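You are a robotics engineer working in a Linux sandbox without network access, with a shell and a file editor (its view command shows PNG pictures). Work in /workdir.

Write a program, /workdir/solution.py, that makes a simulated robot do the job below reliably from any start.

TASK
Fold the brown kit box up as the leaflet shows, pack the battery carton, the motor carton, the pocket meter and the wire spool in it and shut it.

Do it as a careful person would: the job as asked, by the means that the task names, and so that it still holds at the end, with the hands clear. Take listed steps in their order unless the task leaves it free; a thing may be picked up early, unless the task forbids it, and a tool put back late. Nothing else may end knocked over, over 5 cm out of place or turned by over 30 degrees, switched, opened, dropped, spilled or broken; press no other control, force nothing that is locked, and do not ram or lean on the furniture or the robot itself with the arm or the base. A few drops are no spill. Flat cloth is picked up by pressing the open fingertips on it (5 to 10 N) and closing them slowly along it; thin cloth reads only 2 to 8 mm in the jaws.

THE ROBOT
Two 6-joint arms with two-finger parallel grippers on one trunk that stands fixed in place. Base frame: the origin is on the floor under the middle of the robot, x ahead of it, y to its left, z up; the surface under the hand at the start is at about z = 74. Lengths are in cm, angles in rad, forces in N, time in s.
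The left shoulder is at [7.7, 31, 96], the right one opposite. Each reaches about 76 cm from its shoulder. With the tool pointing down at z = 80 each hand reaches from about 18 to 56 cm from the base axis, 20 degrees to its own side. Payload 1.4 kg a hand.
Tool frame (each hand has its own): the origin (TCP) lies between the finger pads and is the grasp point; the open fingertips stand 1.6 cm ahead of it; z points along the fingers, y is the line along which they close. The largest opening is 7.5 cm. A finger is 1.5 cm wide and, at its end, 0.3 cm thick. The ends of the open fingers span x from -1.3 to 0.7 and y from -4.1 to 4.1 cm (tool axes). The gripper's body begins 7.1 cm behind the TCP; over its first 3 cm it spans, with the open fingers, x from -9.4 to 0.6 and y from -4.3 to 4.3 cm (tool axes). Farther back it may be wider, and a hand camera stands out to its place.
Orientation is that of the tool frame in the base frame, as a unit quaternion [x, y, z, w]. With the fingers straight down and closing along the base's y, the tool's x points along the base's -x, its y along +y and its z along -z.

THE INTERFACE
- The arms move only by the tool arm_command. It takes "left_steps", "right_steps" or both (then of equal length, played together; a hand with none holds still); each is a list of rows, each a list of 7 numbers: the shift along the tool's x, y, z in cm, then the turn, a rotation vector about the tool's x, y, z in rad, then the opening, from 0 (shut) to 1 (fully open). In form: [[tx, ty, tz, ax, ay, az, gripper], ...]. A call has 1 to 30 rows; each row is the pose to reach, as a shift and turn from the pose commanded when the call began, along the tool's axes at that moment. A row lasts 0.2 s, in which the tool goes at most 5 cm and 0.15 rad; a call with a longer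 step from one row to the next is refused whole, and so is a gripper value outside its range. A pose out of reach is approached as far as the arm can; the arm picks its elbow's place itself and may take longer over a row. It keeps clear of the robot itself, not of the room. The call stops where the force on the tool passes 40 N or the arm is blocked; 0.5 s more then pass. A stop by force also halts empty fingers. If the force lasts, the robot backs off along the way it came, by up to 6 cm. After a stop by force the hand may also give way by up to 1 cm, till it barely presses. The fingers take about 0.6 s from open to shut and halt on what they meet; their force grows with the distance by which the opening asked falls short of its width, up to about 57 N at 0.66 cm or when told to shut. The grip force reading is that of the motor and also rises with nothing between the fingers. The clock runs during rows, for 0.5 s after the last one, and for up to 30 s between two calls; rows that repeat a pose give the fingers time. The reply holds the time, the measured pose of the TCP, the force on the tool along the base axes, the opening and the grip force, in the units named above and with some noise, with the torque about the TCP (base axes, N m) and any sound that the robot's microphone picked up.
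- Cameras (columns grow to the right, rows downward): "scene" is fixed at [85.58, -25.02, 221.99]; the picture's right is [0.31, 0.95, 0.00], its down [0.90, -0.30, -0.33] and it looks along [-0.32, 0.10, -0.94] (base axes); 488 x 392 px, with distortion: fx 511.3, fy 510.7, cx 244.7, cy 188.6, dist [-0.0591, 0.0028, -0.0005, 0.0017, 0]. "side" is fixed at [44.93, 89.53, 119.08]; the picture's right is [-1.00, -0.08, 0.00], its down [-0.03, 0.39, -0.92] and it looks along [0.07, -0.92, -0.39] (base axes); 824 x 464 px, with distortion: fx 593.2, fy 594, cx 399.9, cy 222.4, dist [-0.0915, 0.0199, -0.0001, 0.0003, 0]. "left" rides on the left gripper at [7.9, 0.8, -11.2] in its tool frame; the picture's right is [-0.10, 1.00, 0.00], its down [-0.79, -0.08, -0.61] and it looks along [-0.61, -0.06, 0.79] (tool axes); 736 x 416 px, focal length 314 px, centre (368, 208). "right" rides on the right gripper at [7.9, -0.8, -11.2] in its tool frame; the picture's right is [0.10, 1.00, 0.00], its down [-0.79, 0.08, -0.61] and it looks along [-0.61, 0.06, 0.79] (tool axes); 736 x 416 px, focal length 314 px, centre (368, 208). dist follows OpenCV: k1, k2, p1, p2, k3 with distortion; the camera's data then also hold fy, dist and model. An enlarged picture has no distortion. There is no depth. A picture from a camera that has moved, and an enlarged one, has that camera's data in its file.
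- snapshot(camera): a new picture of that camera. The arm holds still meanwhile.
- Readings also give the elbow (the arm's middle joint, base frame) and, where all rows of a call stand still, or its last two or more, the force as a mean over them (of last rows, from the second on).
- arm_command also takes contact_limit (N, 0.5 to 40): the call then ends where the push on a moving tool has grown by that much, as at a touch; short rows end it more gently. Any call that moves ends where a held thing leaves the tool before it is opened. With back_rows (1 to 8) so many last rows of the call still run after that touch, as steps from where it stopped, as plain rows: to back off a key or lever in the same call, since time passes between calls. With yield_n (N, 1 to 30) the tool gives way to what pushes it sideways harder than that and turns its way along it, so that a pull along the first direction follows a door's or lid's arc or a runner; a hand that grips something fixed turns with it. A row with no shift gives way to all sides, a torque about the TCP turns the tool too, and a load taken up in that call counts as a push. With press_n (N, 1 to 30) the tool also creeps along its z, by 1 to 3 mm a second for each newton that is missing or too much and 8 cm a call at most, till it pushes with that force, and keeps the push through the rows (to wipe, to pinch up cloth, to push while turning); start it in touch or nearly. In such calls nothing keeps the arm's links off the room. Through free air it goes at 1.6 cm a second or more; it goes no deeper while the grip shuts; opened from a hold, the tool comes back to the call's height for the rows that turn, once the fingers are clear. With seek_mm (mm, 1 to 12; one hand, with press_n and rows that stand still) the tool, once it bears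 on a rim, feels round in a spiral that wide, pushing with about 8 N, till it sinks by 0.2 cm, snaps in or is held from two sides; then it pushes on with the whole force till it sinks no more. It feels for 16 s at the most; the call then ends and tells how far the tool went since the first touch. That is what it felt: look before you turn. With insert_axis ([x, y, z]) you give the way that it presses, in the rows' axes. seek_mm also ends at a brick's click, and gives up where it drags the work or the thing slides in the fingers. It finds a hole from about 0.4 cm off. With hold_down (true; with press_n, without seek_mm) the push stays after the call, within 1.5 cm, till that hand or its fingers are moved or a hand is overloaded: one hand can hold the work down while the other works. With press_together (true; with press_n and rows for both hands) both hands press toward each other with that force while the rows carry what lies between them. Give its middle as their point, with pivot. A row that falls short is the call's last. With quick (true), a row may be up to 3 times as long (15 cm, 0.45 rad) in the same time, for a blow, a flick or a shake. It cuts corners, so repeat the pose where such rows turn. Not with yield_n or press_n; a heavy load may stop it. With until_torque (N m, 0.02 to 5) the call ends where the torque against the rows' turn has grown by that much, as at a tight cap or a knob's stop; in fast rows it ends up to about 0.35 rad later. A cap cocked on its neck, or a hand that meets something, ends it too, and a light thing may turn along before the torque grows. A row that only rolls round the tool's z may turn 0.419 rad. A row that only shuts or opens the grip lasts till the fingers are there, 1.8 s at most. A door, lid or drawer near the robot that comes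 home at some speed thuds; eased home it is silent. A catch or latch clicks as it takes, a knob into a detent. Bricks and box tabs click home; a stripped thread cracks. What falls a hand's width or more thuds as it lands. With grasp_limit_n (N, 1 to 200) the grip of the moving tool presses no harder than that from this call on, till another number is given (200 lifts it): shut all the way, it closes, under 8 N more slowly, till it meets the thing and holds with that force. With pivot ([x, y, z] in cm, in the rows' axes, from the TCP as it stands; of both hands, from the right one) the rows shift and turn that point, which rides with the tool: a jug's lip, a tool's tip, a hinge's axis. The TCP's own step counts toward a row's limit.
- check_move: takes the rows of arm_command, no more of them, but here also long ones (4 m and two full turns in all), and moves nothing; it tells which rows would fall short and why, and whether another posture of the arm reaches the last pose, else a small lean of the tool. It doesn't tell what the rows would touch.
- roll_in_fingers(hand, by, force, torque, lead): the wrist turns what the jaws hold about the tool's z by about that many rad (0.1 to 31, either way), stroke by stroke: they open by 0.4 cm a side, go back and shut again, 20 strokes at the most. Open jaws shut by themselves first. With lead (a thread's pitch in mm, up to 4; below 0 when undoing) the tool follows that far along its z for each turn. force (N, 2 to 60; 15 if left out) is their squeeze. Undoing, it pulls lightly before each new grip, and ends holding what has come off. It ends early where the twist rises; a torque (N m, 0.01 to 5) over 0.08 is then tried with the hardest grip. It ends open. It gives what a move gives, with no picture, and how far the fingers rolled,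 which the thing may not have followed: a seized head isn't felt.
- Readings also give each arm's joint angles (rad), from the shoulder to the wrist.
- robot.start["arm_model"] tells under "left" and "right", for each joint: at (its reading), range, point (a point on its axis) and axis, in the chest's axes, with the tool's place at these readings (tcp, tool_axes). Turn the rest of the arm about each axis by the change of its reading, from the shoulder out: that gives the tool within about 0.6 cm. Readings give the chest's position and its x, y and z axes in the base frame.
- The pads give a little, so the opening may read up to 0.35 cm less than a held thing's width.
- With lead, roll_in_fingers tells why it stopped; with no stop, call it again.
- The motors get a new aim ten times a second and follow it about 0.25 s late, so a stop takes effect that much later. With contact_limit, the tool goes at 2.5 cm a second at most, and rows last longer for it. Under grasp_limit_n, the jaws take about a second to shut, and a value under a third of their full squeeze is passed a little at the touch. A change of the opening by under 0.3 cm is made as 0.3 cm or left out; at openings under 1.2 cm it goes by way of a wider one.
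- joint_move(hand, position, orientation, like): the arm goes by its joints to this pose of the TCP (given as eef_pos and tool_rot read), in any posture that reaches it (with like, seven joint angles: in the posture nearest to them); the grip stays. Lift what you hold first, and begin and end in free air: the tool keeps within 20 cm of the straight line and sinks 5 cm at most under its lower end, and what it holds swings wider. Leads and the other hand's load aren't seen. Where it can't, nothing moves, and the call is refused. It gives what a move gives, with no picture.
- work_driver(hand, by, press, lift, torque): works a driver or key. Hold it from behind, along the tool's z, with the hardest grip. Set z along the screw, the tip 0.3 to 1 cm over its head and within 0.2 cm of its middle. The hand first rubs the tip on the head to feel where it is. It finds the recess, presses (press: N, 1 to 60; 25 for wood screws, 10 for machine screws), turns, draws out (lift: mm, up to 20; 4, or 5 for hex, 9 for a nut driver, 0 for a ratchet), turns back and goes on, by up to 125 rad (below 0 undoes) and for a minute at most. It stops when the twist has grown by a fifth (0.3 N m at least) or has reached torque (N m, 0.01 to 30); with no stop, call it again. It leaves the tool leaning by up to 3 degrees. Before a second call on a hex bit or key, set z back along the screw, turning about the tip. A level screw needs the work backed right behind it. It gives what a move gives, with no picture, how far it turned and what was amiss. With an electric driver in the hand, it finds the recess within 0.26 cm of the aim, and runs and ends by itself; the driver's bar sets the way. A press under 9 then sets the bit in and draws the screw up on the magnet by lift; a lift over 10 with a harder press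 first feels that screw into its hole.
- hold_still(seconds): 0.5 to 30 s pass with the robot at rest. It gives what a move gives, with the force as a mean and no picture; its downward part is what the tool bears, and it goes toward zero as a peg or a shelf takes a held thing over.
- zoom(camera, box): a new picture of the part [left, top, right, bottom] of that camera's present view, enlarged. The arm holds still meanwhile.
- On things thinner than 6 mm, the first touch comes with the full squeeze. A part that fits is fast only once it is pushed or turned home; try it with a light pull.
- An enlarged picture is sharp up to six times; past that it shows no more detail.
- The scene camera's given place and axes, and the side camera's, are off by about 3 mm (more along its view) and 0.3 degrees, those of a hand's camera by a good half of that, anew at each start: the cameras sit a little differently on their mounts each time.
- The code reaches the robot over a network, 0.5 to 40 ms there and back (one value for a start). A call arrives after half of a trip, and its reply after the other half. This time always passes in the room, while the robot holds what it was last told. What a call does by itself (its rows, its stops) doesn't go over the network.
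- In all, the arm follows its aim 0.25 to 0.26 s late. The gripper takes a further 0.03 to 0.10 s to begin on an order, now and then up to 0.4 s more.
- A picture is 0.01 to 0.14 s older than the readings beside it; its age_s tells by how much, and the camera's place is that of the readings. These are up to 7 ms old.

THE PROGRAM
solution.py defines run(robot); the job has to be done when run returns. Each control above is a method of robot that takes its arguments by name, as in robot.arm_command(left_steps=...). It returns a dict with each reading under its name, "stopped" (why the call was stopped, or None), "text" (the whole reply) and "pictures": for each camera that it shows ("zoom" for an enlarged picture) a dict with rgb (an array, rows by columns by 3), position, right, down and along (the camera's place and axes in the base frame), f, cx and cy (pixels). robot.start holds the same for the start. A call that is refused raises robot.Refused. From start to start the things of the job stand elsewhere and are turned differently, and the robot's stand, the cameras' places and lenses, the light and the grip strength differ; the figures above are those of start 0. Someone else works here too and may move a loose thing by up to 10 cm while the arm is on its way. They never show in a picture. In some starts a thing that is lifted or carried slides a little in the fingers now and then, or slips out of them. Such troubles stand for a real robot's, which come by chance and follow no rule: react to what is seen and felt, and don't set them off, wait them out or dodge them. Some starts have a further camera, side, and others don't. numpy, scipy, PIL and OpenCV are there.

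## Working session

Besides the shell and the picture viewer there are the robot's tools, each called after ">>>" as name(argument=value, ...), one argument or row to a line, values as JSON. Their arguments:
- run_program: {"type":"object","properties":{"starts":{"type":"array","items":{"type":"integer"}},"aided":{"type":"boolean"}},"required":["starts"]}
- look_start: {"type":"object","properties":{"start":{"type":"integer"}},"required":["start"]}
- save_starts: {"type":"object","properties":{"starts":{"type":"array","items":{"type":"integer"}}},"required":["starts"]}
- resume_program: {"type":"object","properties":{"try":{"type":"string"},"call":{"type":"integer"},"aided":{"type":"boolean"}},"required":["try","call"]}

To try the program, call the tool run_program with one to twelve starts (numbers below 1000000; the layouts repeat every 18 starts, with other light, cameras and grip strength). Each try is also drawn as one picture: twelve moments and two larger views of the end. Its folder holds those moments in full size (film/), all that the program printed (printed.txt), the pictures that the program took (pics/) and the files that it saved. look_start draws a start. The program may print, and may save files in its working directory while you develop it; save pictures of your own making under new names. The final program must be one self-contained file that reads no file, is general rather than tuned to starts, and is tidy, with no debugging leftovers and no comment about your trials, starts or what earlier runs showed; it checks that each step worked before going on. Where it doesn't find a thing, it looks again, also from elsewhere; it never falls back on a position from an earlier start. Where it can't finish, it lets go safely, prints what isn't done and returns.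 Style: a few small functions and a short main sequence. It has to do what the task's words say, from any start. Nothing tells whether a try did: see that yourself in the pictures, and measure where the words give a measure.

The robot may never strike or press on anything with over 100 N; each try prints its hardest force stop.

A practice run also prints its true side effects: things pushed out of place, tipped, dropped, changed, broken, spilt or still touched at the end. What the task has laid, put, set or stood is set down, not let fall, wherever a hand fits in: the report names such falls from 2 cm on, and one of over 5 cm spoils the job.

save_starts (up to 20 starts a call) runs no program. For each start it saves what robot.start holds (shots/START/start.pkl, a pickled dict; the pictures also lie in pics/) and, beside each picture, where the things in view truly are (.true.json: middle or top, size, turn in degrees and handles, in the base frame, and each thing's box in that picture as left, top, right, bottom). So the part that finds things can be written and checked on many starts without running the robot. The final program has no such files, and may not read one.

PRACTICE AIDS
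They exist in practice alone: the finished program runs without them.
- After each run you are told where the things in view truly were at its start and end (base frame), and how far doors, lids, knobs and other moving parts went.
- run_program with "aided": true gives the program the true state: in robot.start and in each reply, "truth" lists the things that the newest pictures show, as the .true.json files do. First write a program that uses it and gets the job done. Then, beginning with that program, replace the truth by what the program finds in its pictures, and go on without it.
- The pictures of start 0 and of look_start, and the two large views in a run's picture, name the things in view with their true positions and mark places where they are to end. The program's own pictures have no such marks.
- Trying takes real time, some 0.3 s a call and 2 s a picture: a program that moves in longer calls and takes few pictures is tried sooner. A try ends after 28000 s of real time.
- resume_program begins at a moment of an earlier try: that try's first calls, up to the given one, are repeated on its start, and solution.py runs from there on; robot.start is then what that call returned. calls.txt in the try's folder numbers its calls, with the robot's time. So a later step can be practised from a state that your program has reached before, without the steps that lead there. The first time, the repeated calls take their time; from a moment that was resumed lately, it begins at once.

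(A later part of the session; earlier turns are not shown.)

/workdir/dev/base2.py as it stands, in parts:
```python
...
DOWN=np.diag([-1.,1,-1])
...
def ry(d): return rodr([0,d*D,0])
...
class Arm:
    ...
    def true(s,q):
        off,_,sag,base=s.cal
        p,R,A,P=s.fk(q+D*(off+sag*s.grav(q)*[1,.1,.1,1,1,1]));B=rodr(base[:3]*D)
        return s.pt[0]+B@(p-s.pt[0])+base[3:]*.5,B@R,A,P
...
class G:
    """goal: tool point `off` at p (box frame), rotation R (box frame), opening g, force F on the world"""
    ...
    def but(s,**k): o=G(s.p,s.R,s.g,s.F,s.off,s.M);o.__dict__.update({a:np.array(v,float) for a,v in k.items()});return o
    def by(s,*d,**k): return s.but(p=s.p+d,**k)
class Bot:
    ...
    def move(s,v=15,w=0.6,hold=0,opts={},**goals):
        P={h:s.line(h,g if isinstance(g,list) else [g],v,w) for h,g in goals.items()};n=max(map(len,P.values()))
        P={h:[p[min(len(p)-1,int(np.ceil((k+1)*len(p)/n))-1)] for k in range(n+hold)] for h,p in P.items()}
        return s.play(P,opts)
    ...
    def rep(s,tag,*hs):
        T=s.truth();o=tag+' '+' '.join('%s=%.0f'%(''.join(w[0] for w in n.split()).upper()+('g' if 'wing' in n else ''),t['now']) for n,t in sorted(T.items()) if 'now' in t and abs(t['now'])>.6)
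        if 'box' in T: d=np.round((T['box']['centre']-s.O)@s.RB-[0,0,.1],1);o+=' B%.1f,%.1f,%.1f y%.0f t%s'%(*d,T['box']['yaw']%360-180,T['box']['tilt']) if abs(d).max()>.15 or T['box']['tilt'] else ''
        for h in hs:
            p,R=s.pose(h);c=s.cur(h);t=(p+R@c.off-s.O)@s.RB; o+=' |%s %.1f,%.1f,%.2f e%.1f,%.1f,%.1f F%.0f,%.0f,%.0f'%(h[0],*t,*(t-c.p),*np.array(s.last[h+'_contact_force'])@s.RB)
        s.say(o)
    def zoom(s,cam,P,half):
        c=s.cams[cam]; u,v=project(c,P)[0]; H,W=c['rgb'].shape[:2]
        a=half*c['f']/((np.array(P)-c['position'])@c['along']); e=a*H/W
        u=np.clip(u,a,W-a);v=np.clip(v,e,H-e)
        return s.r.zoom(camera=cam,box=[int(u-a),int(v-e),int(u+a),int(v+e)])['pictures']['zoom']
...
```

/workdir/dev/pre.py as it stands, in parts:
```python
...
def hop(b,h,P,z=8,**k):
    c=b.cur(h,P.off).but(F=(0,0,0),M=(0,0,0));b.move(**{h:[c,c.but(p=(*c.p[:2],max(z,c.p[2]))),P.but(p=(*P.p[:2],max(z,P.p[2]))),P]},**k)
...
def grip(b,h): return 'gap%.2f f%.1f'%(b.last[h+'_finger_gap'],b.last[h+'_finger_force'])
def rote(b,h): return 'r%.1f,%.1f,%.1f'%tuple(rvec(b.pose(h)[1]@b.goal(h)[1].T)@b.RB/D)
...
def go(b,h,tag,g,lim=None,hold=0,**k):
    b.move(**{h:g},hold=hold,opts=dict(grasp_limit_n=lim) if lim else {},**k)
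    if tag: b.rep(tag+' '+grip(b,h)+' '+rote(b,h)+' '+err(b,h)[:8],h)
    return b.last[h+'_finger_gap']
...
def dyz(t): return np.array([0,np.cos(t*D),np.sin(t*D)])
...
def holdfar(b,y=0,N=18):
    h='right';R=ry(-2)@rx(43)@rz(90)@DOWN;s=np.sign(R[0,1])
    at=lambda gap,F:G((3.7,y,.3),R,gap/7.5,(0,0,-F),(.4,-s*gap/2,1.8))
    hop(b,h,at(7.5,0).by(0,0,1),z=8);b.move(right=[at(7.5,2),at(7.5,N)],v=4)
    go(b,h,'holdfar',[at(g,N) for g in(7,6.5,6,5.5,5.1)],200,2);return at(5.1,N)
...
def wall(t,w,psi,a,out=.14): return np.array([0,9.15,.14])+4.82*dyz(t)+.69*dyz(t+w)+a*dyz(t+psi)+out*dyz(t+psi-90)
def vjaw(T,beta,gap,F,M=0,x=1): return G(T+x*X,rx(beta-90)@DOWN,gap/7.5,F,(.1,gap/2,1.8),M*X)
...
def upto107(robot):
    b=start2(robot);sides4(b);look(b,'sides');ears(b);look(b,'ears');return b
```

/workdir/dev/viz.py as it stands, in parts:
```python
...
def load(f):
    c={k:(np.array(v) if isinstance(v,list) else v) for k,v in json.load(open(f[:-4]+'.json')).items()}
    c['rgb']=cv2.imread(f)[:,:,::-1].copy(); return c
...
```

```bash
cd /workdir; cat dev/pre.py
```

```text
VL=rx(-33)@rz(-90)@DOWN; VR=rx(33)@rz(90)@DOWN
WORK=(39,-7,0)
def park(b):
    at=lambda p:G((np.array(p)-b.O)@b.RB,b.RB.T@DOWN,0)
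    up={h:b.cur(h,TIP).but(F=(0,0,0),M=(0,0,0)) for h in b.A}
    b.move(**{h:[u,u.but(p=(*u.p[:2],max(u.p[2],9))),at((32,28 if h=='left' else -48,90))] for h,u in up.items()},v=20,w=.7)
def look(b,tag):
    park(b);b.r.snapshot(camera='scene');b.move(left=b.cur('left'));b.rep(tag);b.setbox()
def drag(b,x,y,yaw):
    P=G((0,-5,.3),DOWN,1);b.move(right=[P.by(0,0,3)]);b.move(right=P.but(F=(0,0,-10)),v=4,hold=1);b.rep('d','right')
    O,RB=np.array([x,y,74.]),rz(yaw);E=P.but(p=(O+RB@P.p-b.O)@b.RB,R=b.RB.T@RB@DOWN,F=(0,0,-10))
    for t,v in((.25,2),(.5,6),(.75,2),(1,6)):
        b.move(right=E.but(p=P.p+(E.p-P.p)*t),v=v,hold=1);b.rep('d','right')
    b.O,b.RB=O,RB;b.move(right=[P,P.by(0,0,3)],v=6);b.rep('d','right')
def press(b,h,P,F=15):
    c=b.cur(h,TIP).but(F=(0,0,0),M=(0,0,0));b.move(**{h:[c,c.but(p=(*c.p[:2],max(7,c.p[2]))),P.but(p=(*P.p[:2],7)),P.by(0,0,1)]})
    P=P.but(F=(0,0,-F));b.move(**{h:[P.but(F=(0,0,-2)),P]},v=4);return P

Z=np.array([0,0,1.])
def start(robot):
    b=Bot(robot,CAL17); b.setbox()
    drag(b,*WORK);look(b,'dragged')
    if b.r.G is not None: b.O=np.array([40.3,-3.6,74]);b.RB=rz(1)
    H=press(b,'left',G((6,-1,.3),rx(-43)@rz(-15)@DOWN),12)
    return b,H
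def tip(b,h):
    p,R=b.pose(h);return (p+R@b.A[h].off-b.O)@b.RB
X=np.array([1.,0,0]);Y=np.array([0,1.,0])
def hop(b,h,P,z=8,**k):
    c=b.cur(h,P.off).but(F=(0,0,0),M=(0,0,0));b.move(**{h:[c,c.but(p=(*c.p[:2],max(z,c.p[2]))),P.but(p=(*P.p[:2],max(z,P.p[2]))),P]},**k)
def lift(b,h,H,hinge,n,L,end,N=5,yaw=0):
    """friction lift; n=+1 pushes toward +y"""
    o='left' if h=='right' else 'right';hinge=np.array(hinge,float);out=lambda t:np.array([0,-n*np.cos(t*D),np.sin(t*D)])
    P=G(hinge+L*out(0)+.2*Z,rz(yaw)@rx(58*n)@DOWN)
    aim=(H.p-P.p)*[1,1,0];aim=aim/(aim[1]*n)-n*Y
    hop(b,h,P.by(0,-n,1));b.move(**{h:[P.by(0,-.7*n,0,F=-Z),P.but(F=2*n*Y-Z)]},v=3,hold=1)
    b.move(**{h:P.but(F=N*(n*Y+aim)-Z),o:H.but(F=H.F-.6*N*(n*Y+aim))},hold=1);b.rep('push',h)
    b.move(**{h:[P.but(p=hinge+L*out(t)+.2*Z,F=N*(aim-out(t))+min(1,t/8)*out(t+90)) for t in range(3,end+1,3)]},v=4,hold=10);b.rep('lift',h)
    b.move(**{h:P.but(p=hinge+(L+1.5)*out(end)),o:H});b.rep('rel')
def err(b,h):
    A=b.A[h];q=np.array(b.last[h+'_joint angles'])[J];(p,R),(p0,R0)=A.fk(A.qc)[:2],A.fk(q)[:2]
    return 'err %.1f rot %.2f dq %s'%(np.linalg.norm(p-p0),np.linalg.norm(rvec(R.T@R0)),A.qc-q)

def grip(b,h): return 'gap%.2f f%.1f'%(b.last[h+'_finger_gap'],b.last[h+'_finger_force'])
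def rote(b,h): return 'r%.1f,%.1f,%.1f'%tuple(rvec(b.pose(h)[1]@b.goal(h)[1].T)@b.RB/D)
def Mh(t): return 90*D*min(t,.41*t+8.6)
def go(b,h,tag,g,lim=None,hold=0,**k):
    b.move(**{h:g},hold=hold,opts=dict(grasp_limit_n=lim) if lim else {},**k)
    if tag: b.rep(tag+' '+grip(b,h)+' '+rote(b,h)+' '+err(b,h)[:8],h)
    return b.last[h+'_finger_gap']
def wait(b,t): b.last=b.r.hold_still(seconds=t)
class Crease:
    def __init__(s,b,h,at,out,L,R0,lean,k=0): s.__dict__.update(locals());s.at=np.array([*at,.28]);s.out=np.array(out,float);s.ax=np.cross(out,Z);s.tip=R0[:,0]*np.sign(R0[:,0]@np.cross(R0[:,1],Z))*0
    def jaw(s,f,gap,P,M=0,shut=None,a=0,tilt=None):
        if tilt is None: tilt=5+s.k*max(0,f-10)
        R=rodr(s.ax*f*D)@s.R0@ry(-tilt)
        return G(s.at-a*s.out,R,(gap if shut is None else shut)/7.5,-P*Z+P*np.clip(f/200,0,.15)*s.lean,(.4 if tilt>0 else -.2,-np.sign(s.R0[:,1]@s.out)*gap/2,1.8),M*s.ax)
    def lift(s,top=35,z=7):
        b,h,jaw,L=s.b,s.h,s.jaw,s.L;W=L+2.5
        hop(b,h,jaw(8,W,0,a=1.3).by(0,0,1.5),z=z);b.move(**{h:jaw(-2,W,0,a=1.3).by(0,0,.8)})
        b.move(**{h:[jaw(-2,W,2,-W,a=1.3),jaw(-2,W,16,-8*W,a=1.3)]},v=4)
        go(b,h,'close',[jaw(-2.5,W-d,16,-8*(W-d),a=1.3-d/2) for d in np.arange(.4,2.5,.4)],30,1)
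        go(b,h,'',[jaw(-3,L,26,-35),jaw(-3,L,26,-25,L-1)],18,3)
        go(b,h,'f20',[jaw(9,L,26,18,L-1),jaw(20,L,24,28,L-1)],w=.25)
        gap=go(b,h,'top',jaw(top,L,20,40,L-1),w=.4);wait(b,3)
        go(b,h,'open',[jaw(top,gap,10),jaw(top,L+.9,8),jaw(0,L+.9,8)])
    def fold(s,top,tilt,k):
        b,h,jaw,L=s.b,s.h,s.jaw,s.L
        for n in range(3):
            gap=go(b,h,'shut',[jaw(0,L+.9,22),jaw(0,L-.5,22,0,0)],20,8 if n else 3)
            if gap<L-1.6: break
            t=47+np.arccos(min(gap/L,1))/D;gap=go(b,h,'f47',[jaw(25,gap,18,25,0,tilt=5+15*k),jaw(47,gap,14,Mh(t)-15,0,tilt=5+37*k)],w=.4);wait(b,3)
            go(b,h,'open',[jaw(47,gap,10,tilt=5+37*k),jaw(47,L+.9,8,tilt=5+37*k),jaw(0,L+.9,8)])
        go(b,h,'tilt',[jaw(0,gap,10,0,gap+1),jaw(0,gap+1,10,tilt=tilt)])
        go(b,h,'grip',[jaw(0,gap+1,18,tilt=tilt),jaw(0,.3,18,45,0,tilt=tilt)],200,3)
        for f in(25,45,top): go(b,h,'F%d'%f,jaw(f,.3,13,Mh(90+f)*.9,0,tilt=tilt),w=.4)
        wait(b,4);b.rep('held',h)
        go(b,h,'',[jaw(25,.3,10,25,0,tilt=tilt),jaw(0,.3,8,0,0,tilt=tilt),jaw(0,2,3,tilt=tilt)]);go(b,h,'up',jaw(5,3,0,tilt=max(tilt,15)).by(0,0,5.5))
def sides(b):
    hop(b,'left',G((-3,33,12),VL))
    c=Crease(b,'right',(8.85,-4),X,4.5,rz(90)@DOWN,X);c.lift(z=3);c.fold(62,10,.1)
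    b.setbox()
    c=Crease(b,'right',(-8.85,6),-X,4.5,rz(90)@DOWN,X,.85);c.lift();c.fold(54,42,.85)
def drag2(b,x,y,yaw):
    P=G((0,-5,.3),DOWN,1);hop(b,'right',P.by(0,0,1),z=4);b.move(right=P.but(F=(0,0,-10)),v=4)
    O,RB=np.array([x,y,74.]),rz(yaw);E=P.but(p=(O+RB@P.p-b.O)@b.RB,R=b.RB.T@RB@DOWN,F=(0,0,-10))
    d=(E.p-P.p)/np.linalg.norm(E.p-P.p)*3.5;b.move(right=[P.but(F=E.F+d),E.but(F=E.F+d)],v=5,hold=1);b.rep('d','right')
    c=b.cur('right').but(p=tip(b,'right')*[1,1,0]+.3*Z,F=(0,0,-2));b.move(right=[c,c.by(0,0,3,F=(0,0,0))],v=6)
def start2(robot):
    b=Bot(robot,CAL17); b.setbox()
    drag2(b,37,-6,0);look(b,'dragged')
    if b.r.G is not None: b.O=np.array([37,-6,74.]);b.RB=rz(0)
    return b
def other(h): return 'left' if h=='right' else 'right'
def hold(b,h,y,N=14,x=0):
    P=G((x,y,.3),VR if h=='right' else VL,1,off=(.4,0,1.8));hop(b,h,P.by(0,0,1),z=8)
    P=P.but(F=(0,0,-N));b.move(**{h:[P.but(F=(0,0,-2)),P]},v=4);return P
def ear(b,h,sx,sy,top=135,r=4.2):
    o=other(h);H=G((sx*8.7,-sy*4.5,.3),ry(sx*3)@(VR if sy>0 else VL),.6,off=(.4,0,1.8))
    R=VL if sy>0 else VR;c=np.array([sx*8.9,sy*8.8,2.4])
    def at(t,gap=.7,k=1):
        d=np.array([-sx*np.sin(t*D),sy*np.cos(t*D),0]);n=np.array([sx*np.cos(t*D),sy*np.sin(t*D),0])
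        return G(c+r*d+gap*n,R,0,-n*k*2)
    hop(b,o,H.by(sx*.6,0,.6),z=6.5);go(b,o,'hold',[H.but(g=0),H.but(g=0,F=(0,0,-10))],200,2,v=3)
    hop(b,h,at(-30,2,0),z=6.5)
    for t in range(45,top+1,45): b.move(**{h:[at(u) for u in range(t-45 if t>45 else -27,t+1,9)]},v=6);b.rep('ear%d'%t,h)
    wait(b,3);b.rep('w',h)
    b.move(**{h:[at(t,1,0) for t in (top-20,top-40,top-60)]+[at(top-65,1.2,0).by(0,0,4.5)]},v=8)
    b.move(**{o:[H,H.by(sx*.5,0,6)]});b.rep('rel')
def ears(b):
    for h,sy in(('right',-1),('left',1)):
        b.setbox();hop(b,h,G((0,sy*18,10),VL if sy>0 else VR))
        for sx in(1,-1): b.setbox();ear(b,h,sx,sy)
def dyz(t): return np.array([0,np.cos(t*D),np.sin(t*D)])
def chain(t,f,a): return np.array([0,9.15,.14])+4.82*dyz(t)+.69*dyz(t+f)+a*dyz(t+2*f)
def upto96(robot):
    b=start2(robot);sides(b);look(b,'sides');ears(b);look(b,'ears');return b
def roll(t,f,beta,mode):
    psi=t+2*f;C=chain(t,f,3.1);n=dyz(psi+90);cr=lambda a,c:np.cross(a,c)[0];O=chain(0,0,0)-5.51*Y
    M1,M2=.9*Mh(t),.9*Mh(f)*min(1,t/40);F=n*M2/3.9;rest=M1-cr(C-O,F);L=C-.35*n;gap=0 if mode==0 else 6;M=0*X
    e=dyz(beta-90)
    if mode==2:
        w=dyz(t-90);gap=(.15-(L-O)@w)/(e@w);T=L+gap*e
        if beta>=t: T=O+4.8*dyz(t)+.15*w;gap=(T-L)@e
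        FT=-w*rest/((T-O)@dyz(t));M=np.cross(T-L,FT);F=F+FT
    else: F=F+dyz(psi)*np.clip(rest/cr(C-O,dyz(psi)),-.3*M2/3.75,.4*M2/3.75)
    return G(L,rx(beta-90)@DOWN,gap/7.5,F,(.1,-gap/2,1.8),M)
def front1(b,h='left'):
    c=Crease(b,h,(0,13.9),Y,5.3,DOWN,-Y*0,.6);c.lift(top=38);b.move(left=b.cur(h).by(0,0,6,F=(0,0,0)));b.rep('up')
    b.zoom('side',b.O+b.RB@[0,10,3],14)
def fold2(s,top=35,k=0):
    b,h,jaw,L=s.b,s.h,s.jaw,s.L;tilt=5+k*(top-10)
    for n in range(3):
        gap=go(b,h,'shut',[jaw(0,L+.9,22),jaw(0,L-.5,22,0,0)],20,8 if n else 3)
        if gap<L-1.6: break
        gap=go(b,h,'f47',[jaw(25,gap,18,20,0),jaw(45,gap,14,25,0)],w=.4);wait(b,3)
        go(b,h,'open',[jaw(45,gap,10),jaw(45,L+.9,8),jaw(0,L+.9,8)])
    go(b,h,'',[jaw(0,gap,10,0,gap+1),jaw(0,gap+1,10,tilt=tilt)])
    go(b,h,'grip',[jaw(0,gap+1,16,tilt=tilt),jaw(0,.3,16,30,0,tilt=tilt)],200,3)
    go(b,h,'twist',jaw(top,.3,12,50,0,tilt=tilt),w=.4);wait(b,3)
    go(b,h,'back',[jaw(0,.3,8,15,0,tilt=tilt),jaw(0,1.5,3,tilt=tilt),jaw(0,1.5,0,tilt=tilt).by(0,0,.5)])
    go(b,h,'up',jaw(5,3,0,tilt=max(tilt,15)).by(0,0,5.5))
def flatten(b,sx,top=162):
    h='right';u=lambda t:np.array([sx*np.cos(t*D),0,np.sin(t*D)]);O=np.array([sx*8.65,-4,.14]);R=rx(20)@rz(90)@DOWN
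    def at(t,k=1,out=0):
        r=3.9-(t-90)/140;F=k*min(22+.26*t,.85*max(t-72,0))/r*(u(t+90)-.35*u(t)*np.clip((t-90)/20,0,1))
        return G(O+r*u(t)+(.45+out)*u(t-90),R,0,F,(.3,0,1.8))
    hop(b,h,at(90,0,2.3),z=6.5);H=hold(b,'left',6,16,-sx*2)
    for ts in((90,100),(110,120),(130,140),(150,top)):
        gs=[at(t) for t in ts];b.move(right=gs,left=H,v=4);b.rep('s%d'%ts[-1],h)
    wait(b,4);b.rep('w',h)
    b.move(right=[at(140,.6),at(120,.3),at(100,0),at(90,0,1),at(90,0,1).by(0,0,3)],v=5);b.rep('rel')
    b.move(left=[H.but(F=0*X),H.by(0,3,8,F=0*X)])
def sides2(b):
    hop(b,'left',G((-3,33,12),VL))
    for sx in(1,-1):
        k=0.1 if sx>0 else .85;c=Crease(b,'right',(sx*8.85,-4 if sx>0 else 6),sx*X,4.5,rz(90)@DOWN,X,k);c.lift(z=3 if sx>0 else 7);fold2(c,k=k);b.setbox();flatten(b,sx);hop(b,'left',G((-3,33,12),VL));b.setbox()
def flatten2(b,sx,top=157,gap=1.6):
    h='right';T=[90,110,130,140,148,157]
    def at(t,k=1,g=0):
        gap=1.6;g=g or gap;c,s=-np.cos(t*D),np.sin(t*D);x=min(4.8*c+.14*s-gap,2.9*c/s-.14/s);z=2.9 if t<128 else min(2.9,x*s/c+.14/c)
        F=k*np.array([-sx*np.interp(t,T,[1.5,3.5,5,5.5,4.5,3.5] if sx>0 else [1.5,3.5,5,7,7,7]),0,-np.interp(t,T,[0,.5,2,10,17,23])])
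        return G((sx*(8.65-x-gap/2),-3.5,z+.14),VR,g/7.5,F,(.3,0,1.8))
    hop(b,h,at(90,0,4).by(sx*1.3,0,0),z=6.5)
    H=G((-sx*3.5,4,.3),rx(-40)@rz(-90)@DOWN,.5,off=(.4,0,1.8));hop(b,'left',H.by(0,0,1),z=8);H=H.but(F=-16*Z);b.move(left=[H.but(F=-2*Z),H],v=4)
    for ts in((90,100,110,120,130),(140,),(148,),(top,)):
        b.move(right=[at(t) for t in ts],v=4);b.rep('s%d'%ts[-1]+grip(b,h),h)
    wait(b,4);b.rep('w',h)
    b.move(right=[at(140,.5,2),at(120,.3,3),at(95,0,3),at(95,0,3).by(0,0,3.5)],v=5);b.rep('rel')
    b.move(left=[H.but(F=0*X),H.by(0,3,8,F=0*X)])
def sides3(b):
    hop(b,'left',G((-3,33,12),VL))
    for sx in(1,-1):
        k=0.1 if sx>0 else .85;c=Crease(b,'right',(sx*8.85,-4 if sx>0 else 6),sx*X,4.5,rz(90)@DOWN,X,k);c.lift(z=3 if sx>0 else 7);fold2(c,k=k);b.setbox();flatten2(b,sx);hop(b,'left',G((-3,33,12),VL));b.setbox()

def sides4(b):
    hop(b,'left',G((-3,33,12),VL))
    for sx in(1,-1):
        k=0.1 if sx>0 else .85;c=Crease(b,'right',(sx*8.85,-4 if sx>0 else 6),sx*X,4.5,rz(90)@DOWN,X,k);c.lift(z=3 if sx>0 else 7);fold2(c,k=k);b.setbox()
    flatten2(b,-1);hop(b,'left',G((-3,33,12),VL));b.setbox()
def holdfar(b,y=0,N=18):
    h='right';R=ry(-2)@rx(43)@rz(90)@DOWN;s=np.sign(R[0,1])
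    at=lambda gap,F:G((3.7,y,.3),R,gap/7.5,(0,0,-F),(.4,-s*gap/2,1.8))
    hop(b,h,at(7.5,0).by(0,0,1),z=8);b.move(right=[at(7.5,2),at(7.5,N)],v=4)
    go(b,h,'holdfar',[at(g,N) for g in(7,6.5,6,5.5,5.1)],200,2);return at(5.1,N)
def precrease(b):
    h='left';c=Crease(b,h,(1,13.7),Y,5.5,DOWN,-Y*0,.6);c.lift(top=38);L=c.L;jaw=c.jaw
    gap=go(b,h,'shut',[jaw(0,L+.9,22),jaw(0,L-.5,22,0,0)],20,3)
    gap=go(b,h,'f47',[jaw(25,gap,18,20,0),jaw(45,gap,14,25,0)],w=.4);wait(b,3)
    go(b,h,'open',[jaw(45,gap,10),jaw(45,L+.9,8),jaw(0,L+.9,8)])
    b.move(left=jaw(0,L+.9,0).by(0,0,7));b.rep('up')
def pushover(b,H,x=2,top=150):
    h='left'
    def at(t,k=1,out=0):
        a=3.5;p=np.array([x,13.97,.14])+.69*dyz(t/3)+a*dyz(t)+(.45+out)*dyz(t-90)
        return G(p,rx(np.interp(t,[60,120],[-25,-10]))@DOWN,0,k*np.interp(t,[40,90,150],[3,6,6.5])*dyz(max(t,70)+90))
    hop(b,h,at(40,0).by(0,3,0),z=6)
    for t in range(60,top+1,30):
        gs=[at(u) for u in range(t-20,t+1,10)];b.move(left=gs,right=H.but(F=H.F-.5*gs[-1].F[1]*Y),v=4);b.rep('p%d'%t,h)
    wait(b,3);b.rep('w',h)
    b.move(left=[at(top-20,.3),at(top-50,0),at(70,0,1),at(60,0,2)],right=H,v=5);b.rep('rel')
def upto125(robot):
    b=start2(robot);sides4(b);look(b,'sides');ears(b);look(b,'ears');precrease(b);b.zoom('side',b.O+b.RB@[0,10,3],14);b.setbox();return b,holdfar(b)
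def wall(t,w,psi,a,out=.14): return np.array([0,9.15,.14])+4.82*dyz(t)+.69*dyz(t+w)+a*dyz(t+psi)+out*dyz(t+psi-90)
def vjaw(T,beta,gap,F,M=0,x=1): return G(T+x*X,rx(beta-90)@DOWN,gap/7.5,F,(.1,gap/2,1.8),M*X)
def front2(b,H):
    h='left';O=np.array([0,9.15,.14])
    def step(tag,gs,v=4,w=.4,hold=0): b.move(left=gs,right=H.but(F=H.F-.5*gs[-1].F[1]*Y),v=v,w=w,hold=hold);b.rep(tag+' '+grip(b,h)+' '+rote(b,h),h)
    def lead(t,k=1):
        gap=np.interp(t,[20,70],[0,4.4]);psi=np.interp(t,[0,15],[17,30]);L=wall(t,psi/5,psi,3.2,.2);F=k*np.interp(t,[0,10],[1,4])*dyz(t+psi+90)
        return vjaw(L-gap*dyz(122),32,gap,F,np.cross(gap*dyz(122),F)[0])
    P=lead(0,0).but(p=(1,17.8,.25))
    hop(b,h,P.by(0,3,.6),z=5);b.move(left=[P.by(0,2,0,F=-Z),P.but(F=-2*Y-Z)],v=4);b.rep('under',h)
    for t in(30,60,90): step('t%d'%t,[lead(u) for u in range(t-20,t+1,10)])
    b.zoom('side',b.O+b.RB@[0,10,3],14)
    def pinch(psi,k=1):
        w=max(psi/5,(psi-60)*.75);a=3.6;L=wall(90,w,psi,a)
        if L[2]<2.2: a=(wall(90,w,psi,0)[2]-2.2)/-dyz(90+psi)[2];L=wall(90,w,psi,a)
        T=np.array([0,9.33,min(4.3,L[2])]);e=L-T;beta=np.degrees(np.arctan2(e[2],e[1]))%360-90
        FL=k*34/(a+.3)*dyz(psi+180);zT=4.3 if beta<89 else 4.8;FT=-Y*max(0,(36-np.cross(L-O,FL)[0])/(zT-.14))
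        return vjaw(T,beta,np.linalg.norm(e),FL+FT,np.cross(e,FL)[0]-FT[1]*(zT-T[2]))
    for psi in(55,75,95,115,135,155,170):
        step('psi%d'%psi,[pinch(psi-10),pinch(psi)])
        if psi in(95,135,170): b.zoom('side',b.O+b.RB@[0,10,3],14)
    go(b,h,'shut',pinch(180).but(g=0),200,4)
    go(b,h,'open',G((1,8.5,2),DOWN,.5));b.move(left=G((1,8.5,8),DOWN,.5));b.rep('up');b.zoom('side',b.O+b.RB@[0,10,3],14)
def upto116(robot):
    b=start2(robot);sides4(b);look(b,'sides');ears(b);look(b,'ears')
    c=Crease(b,'left',(1,13.7),Y,5.5,DOWN,-Y*0,.6);c.lift(top=38);b.move(left=c.jaw(0,6.4,0).by(0,0,7));b.setbox();return b
def lift_front(b,y0=13.1,top=43,x=-1):
    h='left';E=19.27
    def jaw(f,gap,P,M=0,shut=None,y=y0,lean=0):
        tilt=5+.6*max(0,f-10)
        return G((x,y,.28),rx(f)@DOWN@ry(-tilt),(gap if shut is None else shut)/7.5,-P*Z-lean*Y,(.4,-gap/2,1.8),M*X)
    L=E-y0;W=7.5;s=lambda gap:y0-(gap-L)/2
    hop(b,h,jaw(8,W,0,y=s(W)).by(0,0,1.5),z=7);b.move(left=jaw(-2,W,0,y=s(W)).by(0,0,.8))
    b.move(left=[jaw(-2,W,2,-W,y=s(W)),jaw(-2,W,16,-8*W,y=s(W))],v=4)
    go(b,h,'close',[jaw(-2.5,g,16,-8*g,y=s(g)) for g in np.linspace(W,L,5)[1:]],30,1)
    go(b,h,'sq',[jaw(-3,L,26,-35),jaw(-3,L,26,-25,L-1,lean=4)],19,3)
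    go(b,h,'f12',[jaw(6,L,26,22,L-1,lean=4),jaw(12,L,24,35,L-1,lean=4)],w=.25)
    go(b,h,'f20',[jaw(20,L-.3,24,40,L-1,lean=3)],w=.25)
    go(b,h,'f31',jaw(31,L-.6,20,40,L-1.1),w=.4);gap=go(b,h,'top',jaw(top,L-.9,20,40,L-1.3),w=.4);wait(b,3)
    go(b,h,'open',[jaw(top,gap,10),jaw(top,L+.9,8),jaw(0,L+.9,8)]);b.move(left=jaw(0,L+.9,0).by(0,0,7));b.setbox()
def upto107(robot):
    b=start2(robot);sides4(b);look(b,'sides');ears(b);look(b,'ears');return b
```

```bash
cd /workdir; cat dev/rec.py dev/dry.py dev/cals.py dev/viz.py; ls runs | tail -12; cat runs/064*/log.txt | tail -30
```

```text
class Rec:
    """dev only: records replies; replays the first N of an earlier try when resuming"""
    def __init__(s,robot,resume):
        s.r=robot;s.Refused=robot.Refused;s.rec=[robot.start];s.old=[];s.G=robot.G if type(robot).__name__=='Fake' else None
        if resume and s.G is None: s.old=pickle.load(open(resume[0],'rb'))[:resume[1]+1];s.rec=s.old[:1]
        s.start=s.rec[0]
    def __getattr__(s,n):
        def f(**k):
            r=s.old[len(s.rec)] if len(s.rec)<len(s.old) else getattr(s.r,n)(**k)
            s.rec.append(r);return r
        return f
    def live(s): return len(s.rec)>=len(s.old)
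def run(robot):
    R=Rec(robot,RESUME)
    try: main(R)
    except RuntimeError as e:
        if R.G is not None: raise
        print('ERR',e)
    finally:
        if R.G is None: pickle.dump(R.rec,open('rec.pkl','wb'))
"""Kinematic dry run of solution.py: python3 dev/dry.py START"""
import sys,pickle,json,os,numpy as np,runpy
def spheres(A,q,g):
    p,R,ax,P=A.fk(q);S=[];h=g*3.75
    for s in(-1,1):
        for x,y,z,r in((.1,.1,1.3,.4),(-.3,.3,0,.9),(-1,.5,-2,1.3),(-.5,1,-4.5,1.3),(-3,1,-4.3,1.3),(-6,1,-5.8,1.2),(-8.3,1,-6.3,1.2),(-.5,1,-6.3,1.2)): S.append((*(p+R@[x,s*(h+y),z]),r))
        for x in(-.9,-4.4,-8): S.append((*(p+R@[x,s*2.8,-8]),1.7))
    for z in(-10,-13,-16,-19): S.append((*(p+R@[-4.4,0,z]),3))
    for x,r in((1,.9),(3,.9),(5,.9),(8.6,1.9)): S.append((*(p+R@[x,(.8 if A.h=='left' else -.8)*x/8,-12]),r))
    W=p+R@[-4.4,0,-16.6];u=(P[4]-W)/np.linalg.norm(P[4]-W)
    for t in(4,7): S.append((*(W+u*t),3))
    S.append((*((P[3]+P[4])/2),3.2))
    for t in np.linspace(0,1,7): S.append((*(P[3]+(P[2]-P[3])*t),4))
    for t in np.linspace(0,.7,5): S.append((*(P[2]+(P[1]-P[2])*t),4))
    return np.array(S)
NM=['finger']*8+['body']*3+['finger']*8+['body']*3+['motor']*4+['bracket']*3+['cam']+['wrist']*3+['fore']*7+['upper']*5
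WORST=[99,'']
def gaps(SL,SR):
    d=(np.linalg.norm(SL[:,None,:3]-SR[None,:,:3],axis=2)-SL[:,None,3]-SR[None,:,3]);i,j=np.unravel_index(d.argmin(),d.shape);d=d.min()
    if d<WORST[0]: WORST[:]=d,f'L {NM[i]} {SL[i].round(0)} R {NM[j]} {SR[j].round(0)}'
    f=lambda S:(np.linalg.norm(np.maximum(np.abs(S[:-5,:3]-[6,0,85.5])-[11.5,42,3.8],0),axis=1)-S[:-5,3]).min()
    t=lambda S:(np.delete(S,[0,1,11,12],0)@[0,0,1,-1]).min()-74
    return d,f(SL),f(SR),t(SL),t(SR)
class Fake:
    class Refused(Exception): pass
    def __init__(s,st,ns):
        s.start=pickle.load(open(f'/workdir/shots/{st}/start.pkl','rb'));d={}
        for c in s.start['pictures']:
            for t in json.load(open(f'/workdir/shots/{st}/pics/000_{c}.true.json'))['things']: d[t['name']]=t
        s.start['truth']=list(d.values());s.n=0;s.G=[]
        s.A={h:ns['Arm'](s.start['arm_model'],h,np.zeros((4,6))) for h in('left','right')};s.ns=ns
    def reply(s):
        r=dict(s.start);r['text']=''
        for h,A in s.A.items(): r[h+'_joint angles']=np.insert(A.q,2,0).tolist();r[h+'_finger_gap']=A.g*7.5
        return r
    def arm_command(s,**kw):
        s.n+=1;hs=[h for h in s.A if h+'_steps' in kw];st={h:s.A[h].fk(s.A[h].q)[:2] for h in hs};G=[]
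        for i in range(len(kw[hs[0]+'_steps'])):
            for h in hs:
                A=s.A[h];r=np.array(kw[h+'_steps'][i]);p,R=st[h];p0,R0=A.fk(A.q)[:2];p,R=p+R@r[:3],R@s.ns['rodr'](r[3:6])
                if np.linalg.norm(p-p0)>5 or np.linalg.norm(s.ns['rvec'](R@R0.T))>.15: print('call',s.n,'row too long',i)
                A.q,e=A.ik(p,R,A.q);A.g=r[6]
            G.append(gaps(*[spheres(A,A.q,A.g) for A in s.A.values()]))
        G=np.min(G,0)
        s.G.append([s.n,*G])
        return s.reply()
    def zoom(s,**k): s.n+=1;return dict(s.start,pictures={'zoom':s.start['pictures']['scene']})
    def snapshot(s,**k): s.n+=1;return s.start
    def hold_still(s,**k): s.n+=1;return s.reply()
if __name__=='__main__':
    ns=runpy.run_path('/workdir/solution.py');os.chdir('/workdir/tmp');F=Fake(int(sys.argv[1]),ns)
    try: ns['run'](F)
    finally:
        G=np.array(F.G);print(WORST[1])
        for i,n in enumerate('arm-arm plateL plateR tableL tableR'.split(),1): k=G[:,i].argmin();print(n,'min %.1f at call %d;'%(G[k,i],G[k,0]),'calls under:',G[G[:,i]<(1.5 if i<4 else .3),0].astype(int)[:12])
    os.system('grep "IK short" log.txt | head -5')
CAL14= [[[-0.19, 0.422, 0.752, 0.074, -0.127, 0.772], [0.081, -0.444, -0.046, -0.586, 0.832, -0.624], [-0.0, 0.438, -0.153, 0.665, 0.606, -0.006], [-0.054, -1.422, -0.175, 0.783, 0.124, 0.051]], [[0.307, -0.325, 0.421, -0.09, 0.821, -0.974], [-0.766, -0.468, 0.074, 0.181, 0.496, 0.631], [0.0, 0.489, 0.248, 0.485, 0.33, 0.009], [0.087, -0.942, -0.192, 0.675, 0.032, -0.473]]]
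CAL17= [[[0.472, -0.526, 0.866, -2.848, 1.508, 1.716], [-1.061, -0.766, 0.318, 0.85, 0.053, -0.423], [-0.0, 0.771, -0.323, 0.545, 0.673, 0.011], [-0.055, -1.067, 0.443, -0.919, -0.406, 0.184]], [[-0.404, 0.84, -0.12, 3.181, -2.541, 6.245], [0.229, -1.734, -1.132, -0.359, -0.47, -0.119], [0.0, 0.031, 1.0, 0.426, 0.602, 0.019], [0.312, -0.809, 0.409, 2.332, 1.415, -0.083]]]
CAL2= [[[-0.177, -0.439, 0.497, -2.462, -1.001, -0.147], [-0.378, 0.503, -0.19, -0.356, 0.635, 0.314], [0.0, 0.679, -0.401, 0.821, 0.51, 0.001], [-0.033, -0.878, -0.145, -1.663, 0.058, 0.105]], [[0.271, 0.156, -0.084, 1.655, 1.562, -1.222], [0.445, -0.402, 0.249, -0.466, -0.111, 1.119], [-0.0, 0.221, 1.044, 0.573, 0.626, 0.002], [0.119, -0.909, -0.278, 1.855, -0.41, -0.797]]]
import json,cv2,numpy as np,glob,sys
sys.path.insert(0,'/workdir/dev')
from base0 import project,rz
def load(f):
    c={k:(np.array(v) if isinstance(v,list) else v) for k,v in json.load(open(f[:-4]+'.json')).items()}
    c['rgb']=cv2.imread(f)[:,:,::-1].copy(); return c
def ortho(c,O,R,xr,yr,s,z=0):
    xs=np.arange(xr[0],xr[1],1/s);ys=np.arange(yr[1],yr[0],-1/s)
    X,Y=np.meshgrid(xs,ys);P=O+np.c_[X.ravel(),Y.ravel(),np.full(X.size,z)]@R.T
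    uv=project(c,P).astype(np.float32).reshape(*X.shape,2)
    im=cv2.remap(c['rgb'],uv[...,0],uv[...,1],cv2.INTER_CUBIC)
    H,W=c['rgb'].shape[:2]
    return im,(uv[...,0]>1)&(uv[...,0]<W-2)&(uv[...,1]>1)&(uv[...,1]<H-2)
def sheet(files,out,cols=3,scale=1.0,gain=None):
    ims=[cv2.imread(f) for f in files]
    h=max(i.shape[0] for i in ims);w=max(i.shape[1] for i in ims)
    o=[]
    for f,i in zip(files,ims):
        if gain: i=(255*(i/255.)**gain).astype(np.uint8)
        c=np.zeros((h,w,3),np.uint8);c[:i.shape[0],:i.shape[1]]=i
        c=cv2.resize(c,None,fx=scale,fy=scale,interpolation=cv2.INTER_AREA if scale<1 else cv2.INTER_CUBIC)
        cv2.putText(c,f.split('/')[-1][:-4],(3,14),0,.5,(0,255,255),1);o.append(c)
    while len(o)%cols:o.append(o[0]*0)
    cv2.imwrite(out,np.vstack([np.hstack(o[k:k+cols]) for k in range(0,len(o),cols)]))
056_start17
057_start17
058_start17
059_start17
060_start17
061_start17
062_start17
063_start17
064_start17
065_start17
066_start17
067_start17
#116 open gap6.44 f0.1 r1.6,0.5,0.1 err 1.8  IW=15 LBE=81 LFE=83 LS=68 RBE=82 RFE=83 RS=86 B0.2,0.0,0.1 y-2 t0 |l 0.7,14.5,0.06 e-0.3,0.8,-0.2 F3,-1,6
#120 holdfar gap5.21 f2.6 r-0.5,0.4,-0.6 err 8.7  IW=15 LBE=80 LFE=83 LS=91 RBE=82 RFE=83 RS=86 |r 3.8,-0.5,0.14 e0.1,-0.5,-0.2 F1,-0,18
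#122 under IW=16 LBE=80 LFE=83 LS=91 RBE=82 RFE=83 RS=86 |l 1.0,17.8,0.11 e-0.0,-0.0,-0.1 F3,3,-1
#123 t30 gap0.76 f0.1 r-1.5,-0.1,-0.2 FW=33 IW=24 LBE=80 LFE=85 LS=90 RBE=82 RFE=83 RS=86 WT=7 |l 1.0,15.6,5.25 e-0.0,-0.5,0.4 F2,3,-4
#124 t60 gap3.50 f0.1 r-1.5,0.1,-0.5 FW=59 IW=27 LBE=80 LFE=88 LS=90 RBE=82 RFE=85 RS=85 WT=8 |l 1.0,13.5,5.50 e0.0,-0.4,0.3 F2,1,-1
#125 t90 gap4.42 f0.3 r-0.8,-0.5,-0.7 FW=87 IW=27 LBE=80 LFE=90 LS=90 RBE=82 RFE=89 RS=84 WT=8 |l 1.0,9.6,4.90 e0.0,-0.4,0.1 F2,2,2
#127 psi55 gap4.72 f1.4 r0.2,-0.1,-0.4 FW=90 IW=41 LBE=80 LFE=91 LS=90 RBE=82 RFE=91 RS=84 WT=15 |l 0.8,9.1,3.78 e-0.2,-0.2,-0.5 F1,2,4
#128 psi75 gap4.46 f0.9 r0.8,0.2,-0.1 FW=90 IW=66 LBE=80 LFE=90 LS=90 RBE=82 RFE=91 RS=84 WT=18 |l 0.8,9.3,3.39 e-0.2,0.0,-0.9 F-1,1,4
#129 psi95 gap4.16 f0.1 r1.1,0.2,0.2 FW=90 IW=94 LBE=80 LFE=90 LS=90 RBE=82 RFE=91 RS=84 WT=19 |l 0.8,9.8,3.17 e-0.2,0.5,-1.1 F-1,1,4
#131 psi115 gap3.86 f0.0 r-0.2,0.6,-0.2 FW=90 IW=109 LBE=80 LFE=90 LS=90 RBE=82 RFE=91 RS=84 WT=16 |l 0.8,9.3,3.01 e-0.2,0.0,-1.1 F-1,1,3
#132 psi135 gap3.37 f4.6 r0.3,0.4,-0.0 FW=90 IW=120 LBE=80 LFE=90 LS=90 RBE=82 RFE=90 RS=85 WT=16 |l 0.8,9.3,2.54 e-0.2,0.0,-0.4 F-1,1,4
#134 psi155 gap2.64 f10.4 r0.3,0.1,0.4 FW=90 IW=123 LBE=80 LFE=90 LS=90 RBE=82 RFE=90 RS=85 WT=20 |l 0.9,9.3,2.47 e-0.1,-0.0,0.3 F4,-2,4
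#135 psi170 gap1.75 f13.5 r0.2,0.2,0.4 FW=90 IW=126 LBE=80 LFE=90 LS=91 RBE=82 RFE=90 RS=87 WT=31 |l 0.8,9.1,2.50 e-0.2,-0.2,0.3 F-3,3,5
#137 shut gap0.82 f43.8 r0.4,0.2,0.5 err 0.4  FW=91 IW=124 LBE=80 LFE=90 LS=91 RBE=82 RFE=90 RS=87 WT=54 |l 0.8,9.2,2.52 e-0.2,-0.1,0.3 F1,-0,2
#138 open gap3.73 f0.8 r-1.0,-0.3,0.2 err 0.7  FW=86 IW=103 LBE=80 LFE=90 LS=91 RBE=82 RFE=89 RS=88 WT=36 |l 1.1,8.1,2.52 e0.1,-0.4,0.5 F-1,1,2
#139 up FW=52 IW=73 LBE=80 LFE=88 LS=91 RBE=82 RFE=85 RS=87 WT=24
```

View /workdir/start0/pics/000_scene.png

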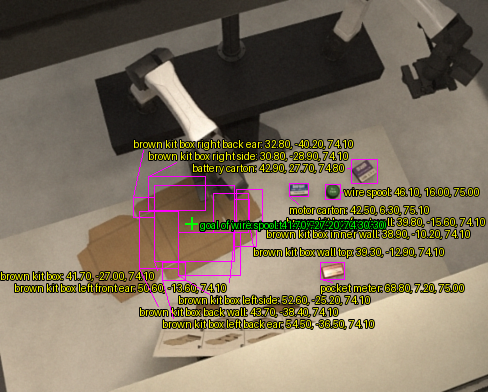

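```bash
cd /workdir; python3 -c "
import json
d=json.load(open('shots/17/pics/000_scene.true.json'))
print([k for k in d])
for t in d['things']: print(json.dumps(t)[:420])
"; ls runs/064*/ runs/064*/pics; ls tmp | head -50
```

```text
['time_s', 'things']
{"name": "brown kit box", "centre": [40.8, 5.0, 74.1], "size": [17.3, 18.3, 0.3], "yaw": -178.0, "tilt": 0, "foot_top_z": [74.0, 74.3], "box": [169, 187, 266, 265]}
{"name": "battery carton", "centre": [63.6, 24.4, 74.8], "size": [5.9, 5.2, 1.6], "yaw": -121.0, "tilt": 0, "foot_top_z": [74.0, 75.6], "box": [159, 107, 190, 138]}
{"name": "brown kit box inside", "top": [40.9, 4.9, 74.3], "size": [14.6, 14.6], "yaw": -178.0}
{"name": "motor carton", "centre": [29.4, 28.1, 75.1], "size": [5.5, 3.2, 2.2], "yaw": -89.0, "tilt": 0, "foot_top_z": [74.0, 76.2], "box": [93, 236, 122, 258]}
{"name": "pocket meter", "centre": [60.7, 7.6, 75.0], "size": [6.2, 3.4, 2.0], "yaw": 176.0, "tilt": 0, "foot_top_z": [74.0, 76.0], "box": [224, 138, 246, 167]}
{"name": "wire spool", "centre": [37.8, 31.6, 75.0], "size": [4.2, 4.2, 2.1], "yaw": 59.0, "tilt": 0, "foot_top_z": [74.0, 76.1], "box": [106, 200, 115, 219]}
{"name": "brown kit box right back ear", "centre": [30.1, -6.8, 74.1], "handles": [[30.6, -8.8, 74.1]], "moves": "turns", "axis": [-1.0, -0.03, 0.0], "pivot": [30.0, -4.1, 74.1], "now": 0.0, "shut_open": [90.0, 0.0]}
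{"name": "brown kit box right side", "centre": [29.8, 4.7, 74.1], "moves": "turns", "axis": [-0.03, 1.0, 0.0], "pivot": [32.2, 4.8, 74.1], "now": 0.0, "shut_open": [90.0, 0.0], "box": [163, 257, 216, 293]}
{"name": "brown kit box right front ear", "centre": [29.5, 16.5, 74.1], "handles": [[29.8, 18.8, 74.1]], "moves": "turns", "axis": [1.0, 0.03, 0.0], "pivot": [29.5, 13.5, 74.1], "now": -0.0, "shut_open": [90.0, 0.0], "box": [141, 251, 170, 276]}
{"name": "brown kit box inner wall", "centre": [40.4, 22.0, 74.1], "handles": [[40.3, 23.6, 74.1]], "moves": "turns", "axis": [1.0, 0.03, 0.0], "pivot": [40.4, 19.7, 74.1], "now": 0.0, "shut_open": [90.0, 0.0], "box": [130, 178, 171, 248]}
{"name": "brown kit box wall top", "centre": [40.5, 19.3, 74.1], "moves": "turns", "axis": [1.0, 0.03, 0.0], "pivot": [40.5, 19.0, 74.1], "now": -0.0, "shut_open": [90.0, 0.0], "box": [148, 183, 173, 249]}
{"name": "brown kit box front wall", "centre": [40.5, 16.6, 74.1], "moves": "turns", "axis": [1.0, 0.03, 0.0], "pivot": [40.6, 14.2, 74.1], "now": -0.0, "shut_open": [90.0, 0.0], "box": [149, 182, 193, 256]}
{"name": "brown kit box back wall", "centre": [41.2, -6.5, 74.1], "moves": "turns", "axis": [-1.0, -0.03, 0.0], "pivot": [41.1, -4.1, 74.1], "now": -0.0, "shut_open": [90.0, 0.0], "box": [255, 209, 286, 262]}
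{"name": "brown kit box right lid wing", "centre": [31.4, -18.2, 74.1], "handles": [[30.1, -19.3, 74.1]], "moves": "turns", "axis": [-0.03, 1.0, 0.0], "pivot": [33.3, -17.8, 74.1], "now": 0.0, "shut_open": [90.0, 0.0], "box": [275, 286, 337, 320]}
{"name": "brown kit box lid", "centre": [41.5, -17.6, 74.1], "moves": "turns", "axis": [-1.0, -0.03, 0.0], "pivot": [41.2, -8.9, 74.1], "now": 0.0, "shut_open": [90.0, 0.0], "box": [273, 215, 357, 305]}
{"name": "brown kit box left front ear", "centre": [51.6, 17.1, 74.1], "handles": [[50.5, 19.3, 74.1]], "moves": "turns", "axis": [1.0, 0.03, 0.0], "pivot": [51.7, 14.1, 74.1], "now": -0.0, "shut_open": [90.0, 0.0], "box": [171, 166, 199, 187]}
runs/064_start17/:
calls.txt
film
film.png
log.txt
pics
printed.txt
rec.pkl
solution.py

runs/064_start17/pics:
162_zoom.json
162_zoom.png
167_zoom.json
167_zoom.png
170_zoom.json
170_zoom.png
173_zoom.json
173_zoom.png
177_zoom.json
177_zoom.png
_0.png
_18.png
_21.png
_24.png
_3.png
_6.png
a.png
b.png
blk.py
cal14.pkl
cal17.pkl
cal2.pkl
geo.py
k.py
log.txt
o.py
p.py
rec.pkl
scenes_a.png
scenes_b.png
t1.py
t2.py
t3.py
t4.py
v.py
```

```bash
cd /workdir; ./L 064 6 | tail -3
```

```text
#137 shut gap0.82 f43.8 r0.4,0.2,0.5 err 0.4  FW=91 IW=124 LBE=80 LFE=90 LS=91 RBE=82 RFE=90 RS=87 WT=54 |l 0.8,9.2,2.52 e-0.2,-0.1,0.3 F1,-0,2
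#138 open gap3.73 f0.8 r-1.0,-0.3,0.2 err 0.7  FW=86 IW=103 LBE=80 LFE=90 LS=91 RBE=82 RFE=89 RS=88 WT=36 |l 1.1,8.1,2.52 e0.1,-0.4,0.5 F-1,1,2
#139 up FW=52 IW=73 LBE=80 LFE=88 LS=91 RBE=82 RFE=85 RS=87 WT=24
```

View /workdir/tmp/a.png

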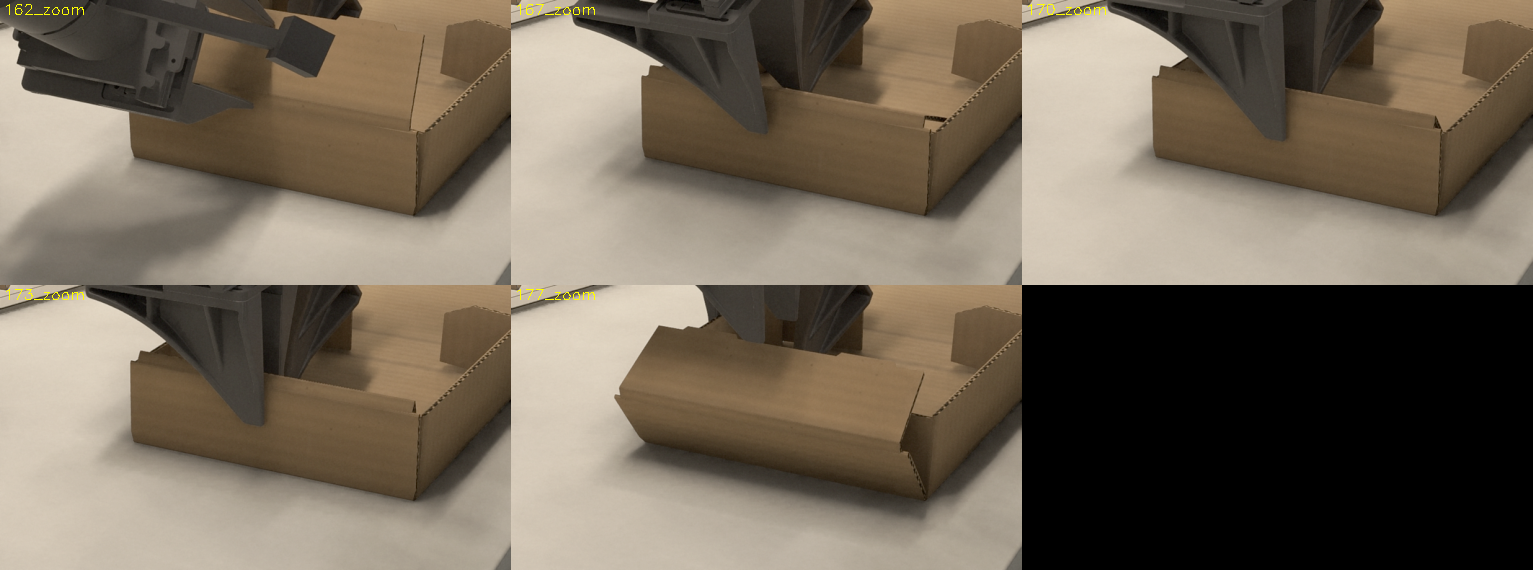

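```bash
cd /workdir; cat > dev/k1.py <<'E'
def under(b):
    h='right';R=ry(-3)@VR
    W=G((-8.75,2,2.3),R,.4,off=(.2,0,1.8));P=vjaw(np.array([0,17.6,.3]),32,0,0*X)
    hop(b,'left',P.by(0,5,.8),z=8)
    hop(b,h,W,z=7);go(b,h,'gripwall',W.but(g=0),25,3)
    go(b,h,'raised',W.by(0,0,2.8,g=0),v=5,hold=1)
    b.move(left=[P.by(0,3,.3),P.but(F=-Z)],v=5);b.rep('under','left')
    b.zoom('side',b.O+b.RB@[0,10,3],14)
    go(b,h,'down',W.by(0,0,.7,g=0),v=4);go(b,h,'open',W.by(0,0,.7),hold=1)
def front3(b,H):
    h='left';O=np.array([0,9.15,.14])
    def step(tag,gs,v=4,w=.4,hold=0): b.move(left=gs,right=H.but(F=H.F-.5*gs[-1].F[1]*Y),v=v,w=w,hold=hold);b.rep(tag+' '+grip(b,h)+' '+rote(b,h),h)
    def lead(t,k=1):
        gap=np.interp(t,[20,70],[0,4.4]);psi=np.interp(t,[0,15],[0,10]);L=wall(t,psi/2,psi,3.0,.2);F=k*np.interp(t,[0,10],[1,4])*dyz(t+psi+90)
        return vjaw(L-gap*dyz(122),32,gap,F,np.cross(gap*dyz(122),F)[0])
    for t in(30,60,90): step('t%d'%t,[lead(u) for u in range(t-20,t+1,10)])
    def pinch(psi,k=1):
        w=min(psi-10,95);a=3.3;L=wall(90,w,psi,a)
        if L[2]<2.2: a=(wall(90,w,psi,0)[2]-2.2)/-dyz(90+psi)[2];L=wall(90,w,psi,a)
        T=np.array([0,9.33,min(4.3,L[2])]);e=L-T;beta=np.degrees(np.arctan2(e[2],e[1]))%360-90
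        FL=k*34/(a+.5)*dyz(psi+180);zT=4.3 if beta<89 else 4.8;FT=-Y*max(0,(36-np.cross(L-O,FL)[0])/(zT-.14))
        return vjaw(T,beta,np.linalg.norm(e),FL+FT,np.cross(e,FL)[0]-FT[1]*(zT-T[2]))
    for psi in(35,55,75,95,115,135,155,170):
        step('psi%d'%psi,[pinch(psi-10),pinch(psi)])
        if psi in(95,135,170): b.zoom('side',b.O+b.RB@[0,10,3],14)
    go(b,h,'shut',pinch(180).but(g=0),200,4)
    go(b,h,'open',G((1,8.5,2),DOWN,.5));b.move(left=G((1,8.5,8),DOWN,.5));b.rep('up');b.zoom('side',b.O+b.RB@[0,10,3],14)
def main(robot):
    b=upto107(robot);under(b);front3(b,holdfar(b))
E
./mk k1 17 061 107; grep -c FAR tmp/log.txt; tail -22 tmp/log.txt | cut -c1-60 | grep -n FAR
```

```text
L finger [38. -2. 82.  1.] R finger [37. -8. 80.  1.]
arm-arm min 3.1 at call 115; calls under: []
plateL min 1.3 at call 86; calls under: [86]
plateR min 2.2 at call 27; calls under: []
tableL min -2.6 at call 43; calls under: [43 44 45 46 47 49 50 57 58 59 60 61]
tableR min -5.9 at call 13; calls under: [ 2  3 11 12 13 14 15 17 18 19 20 21]
1
```

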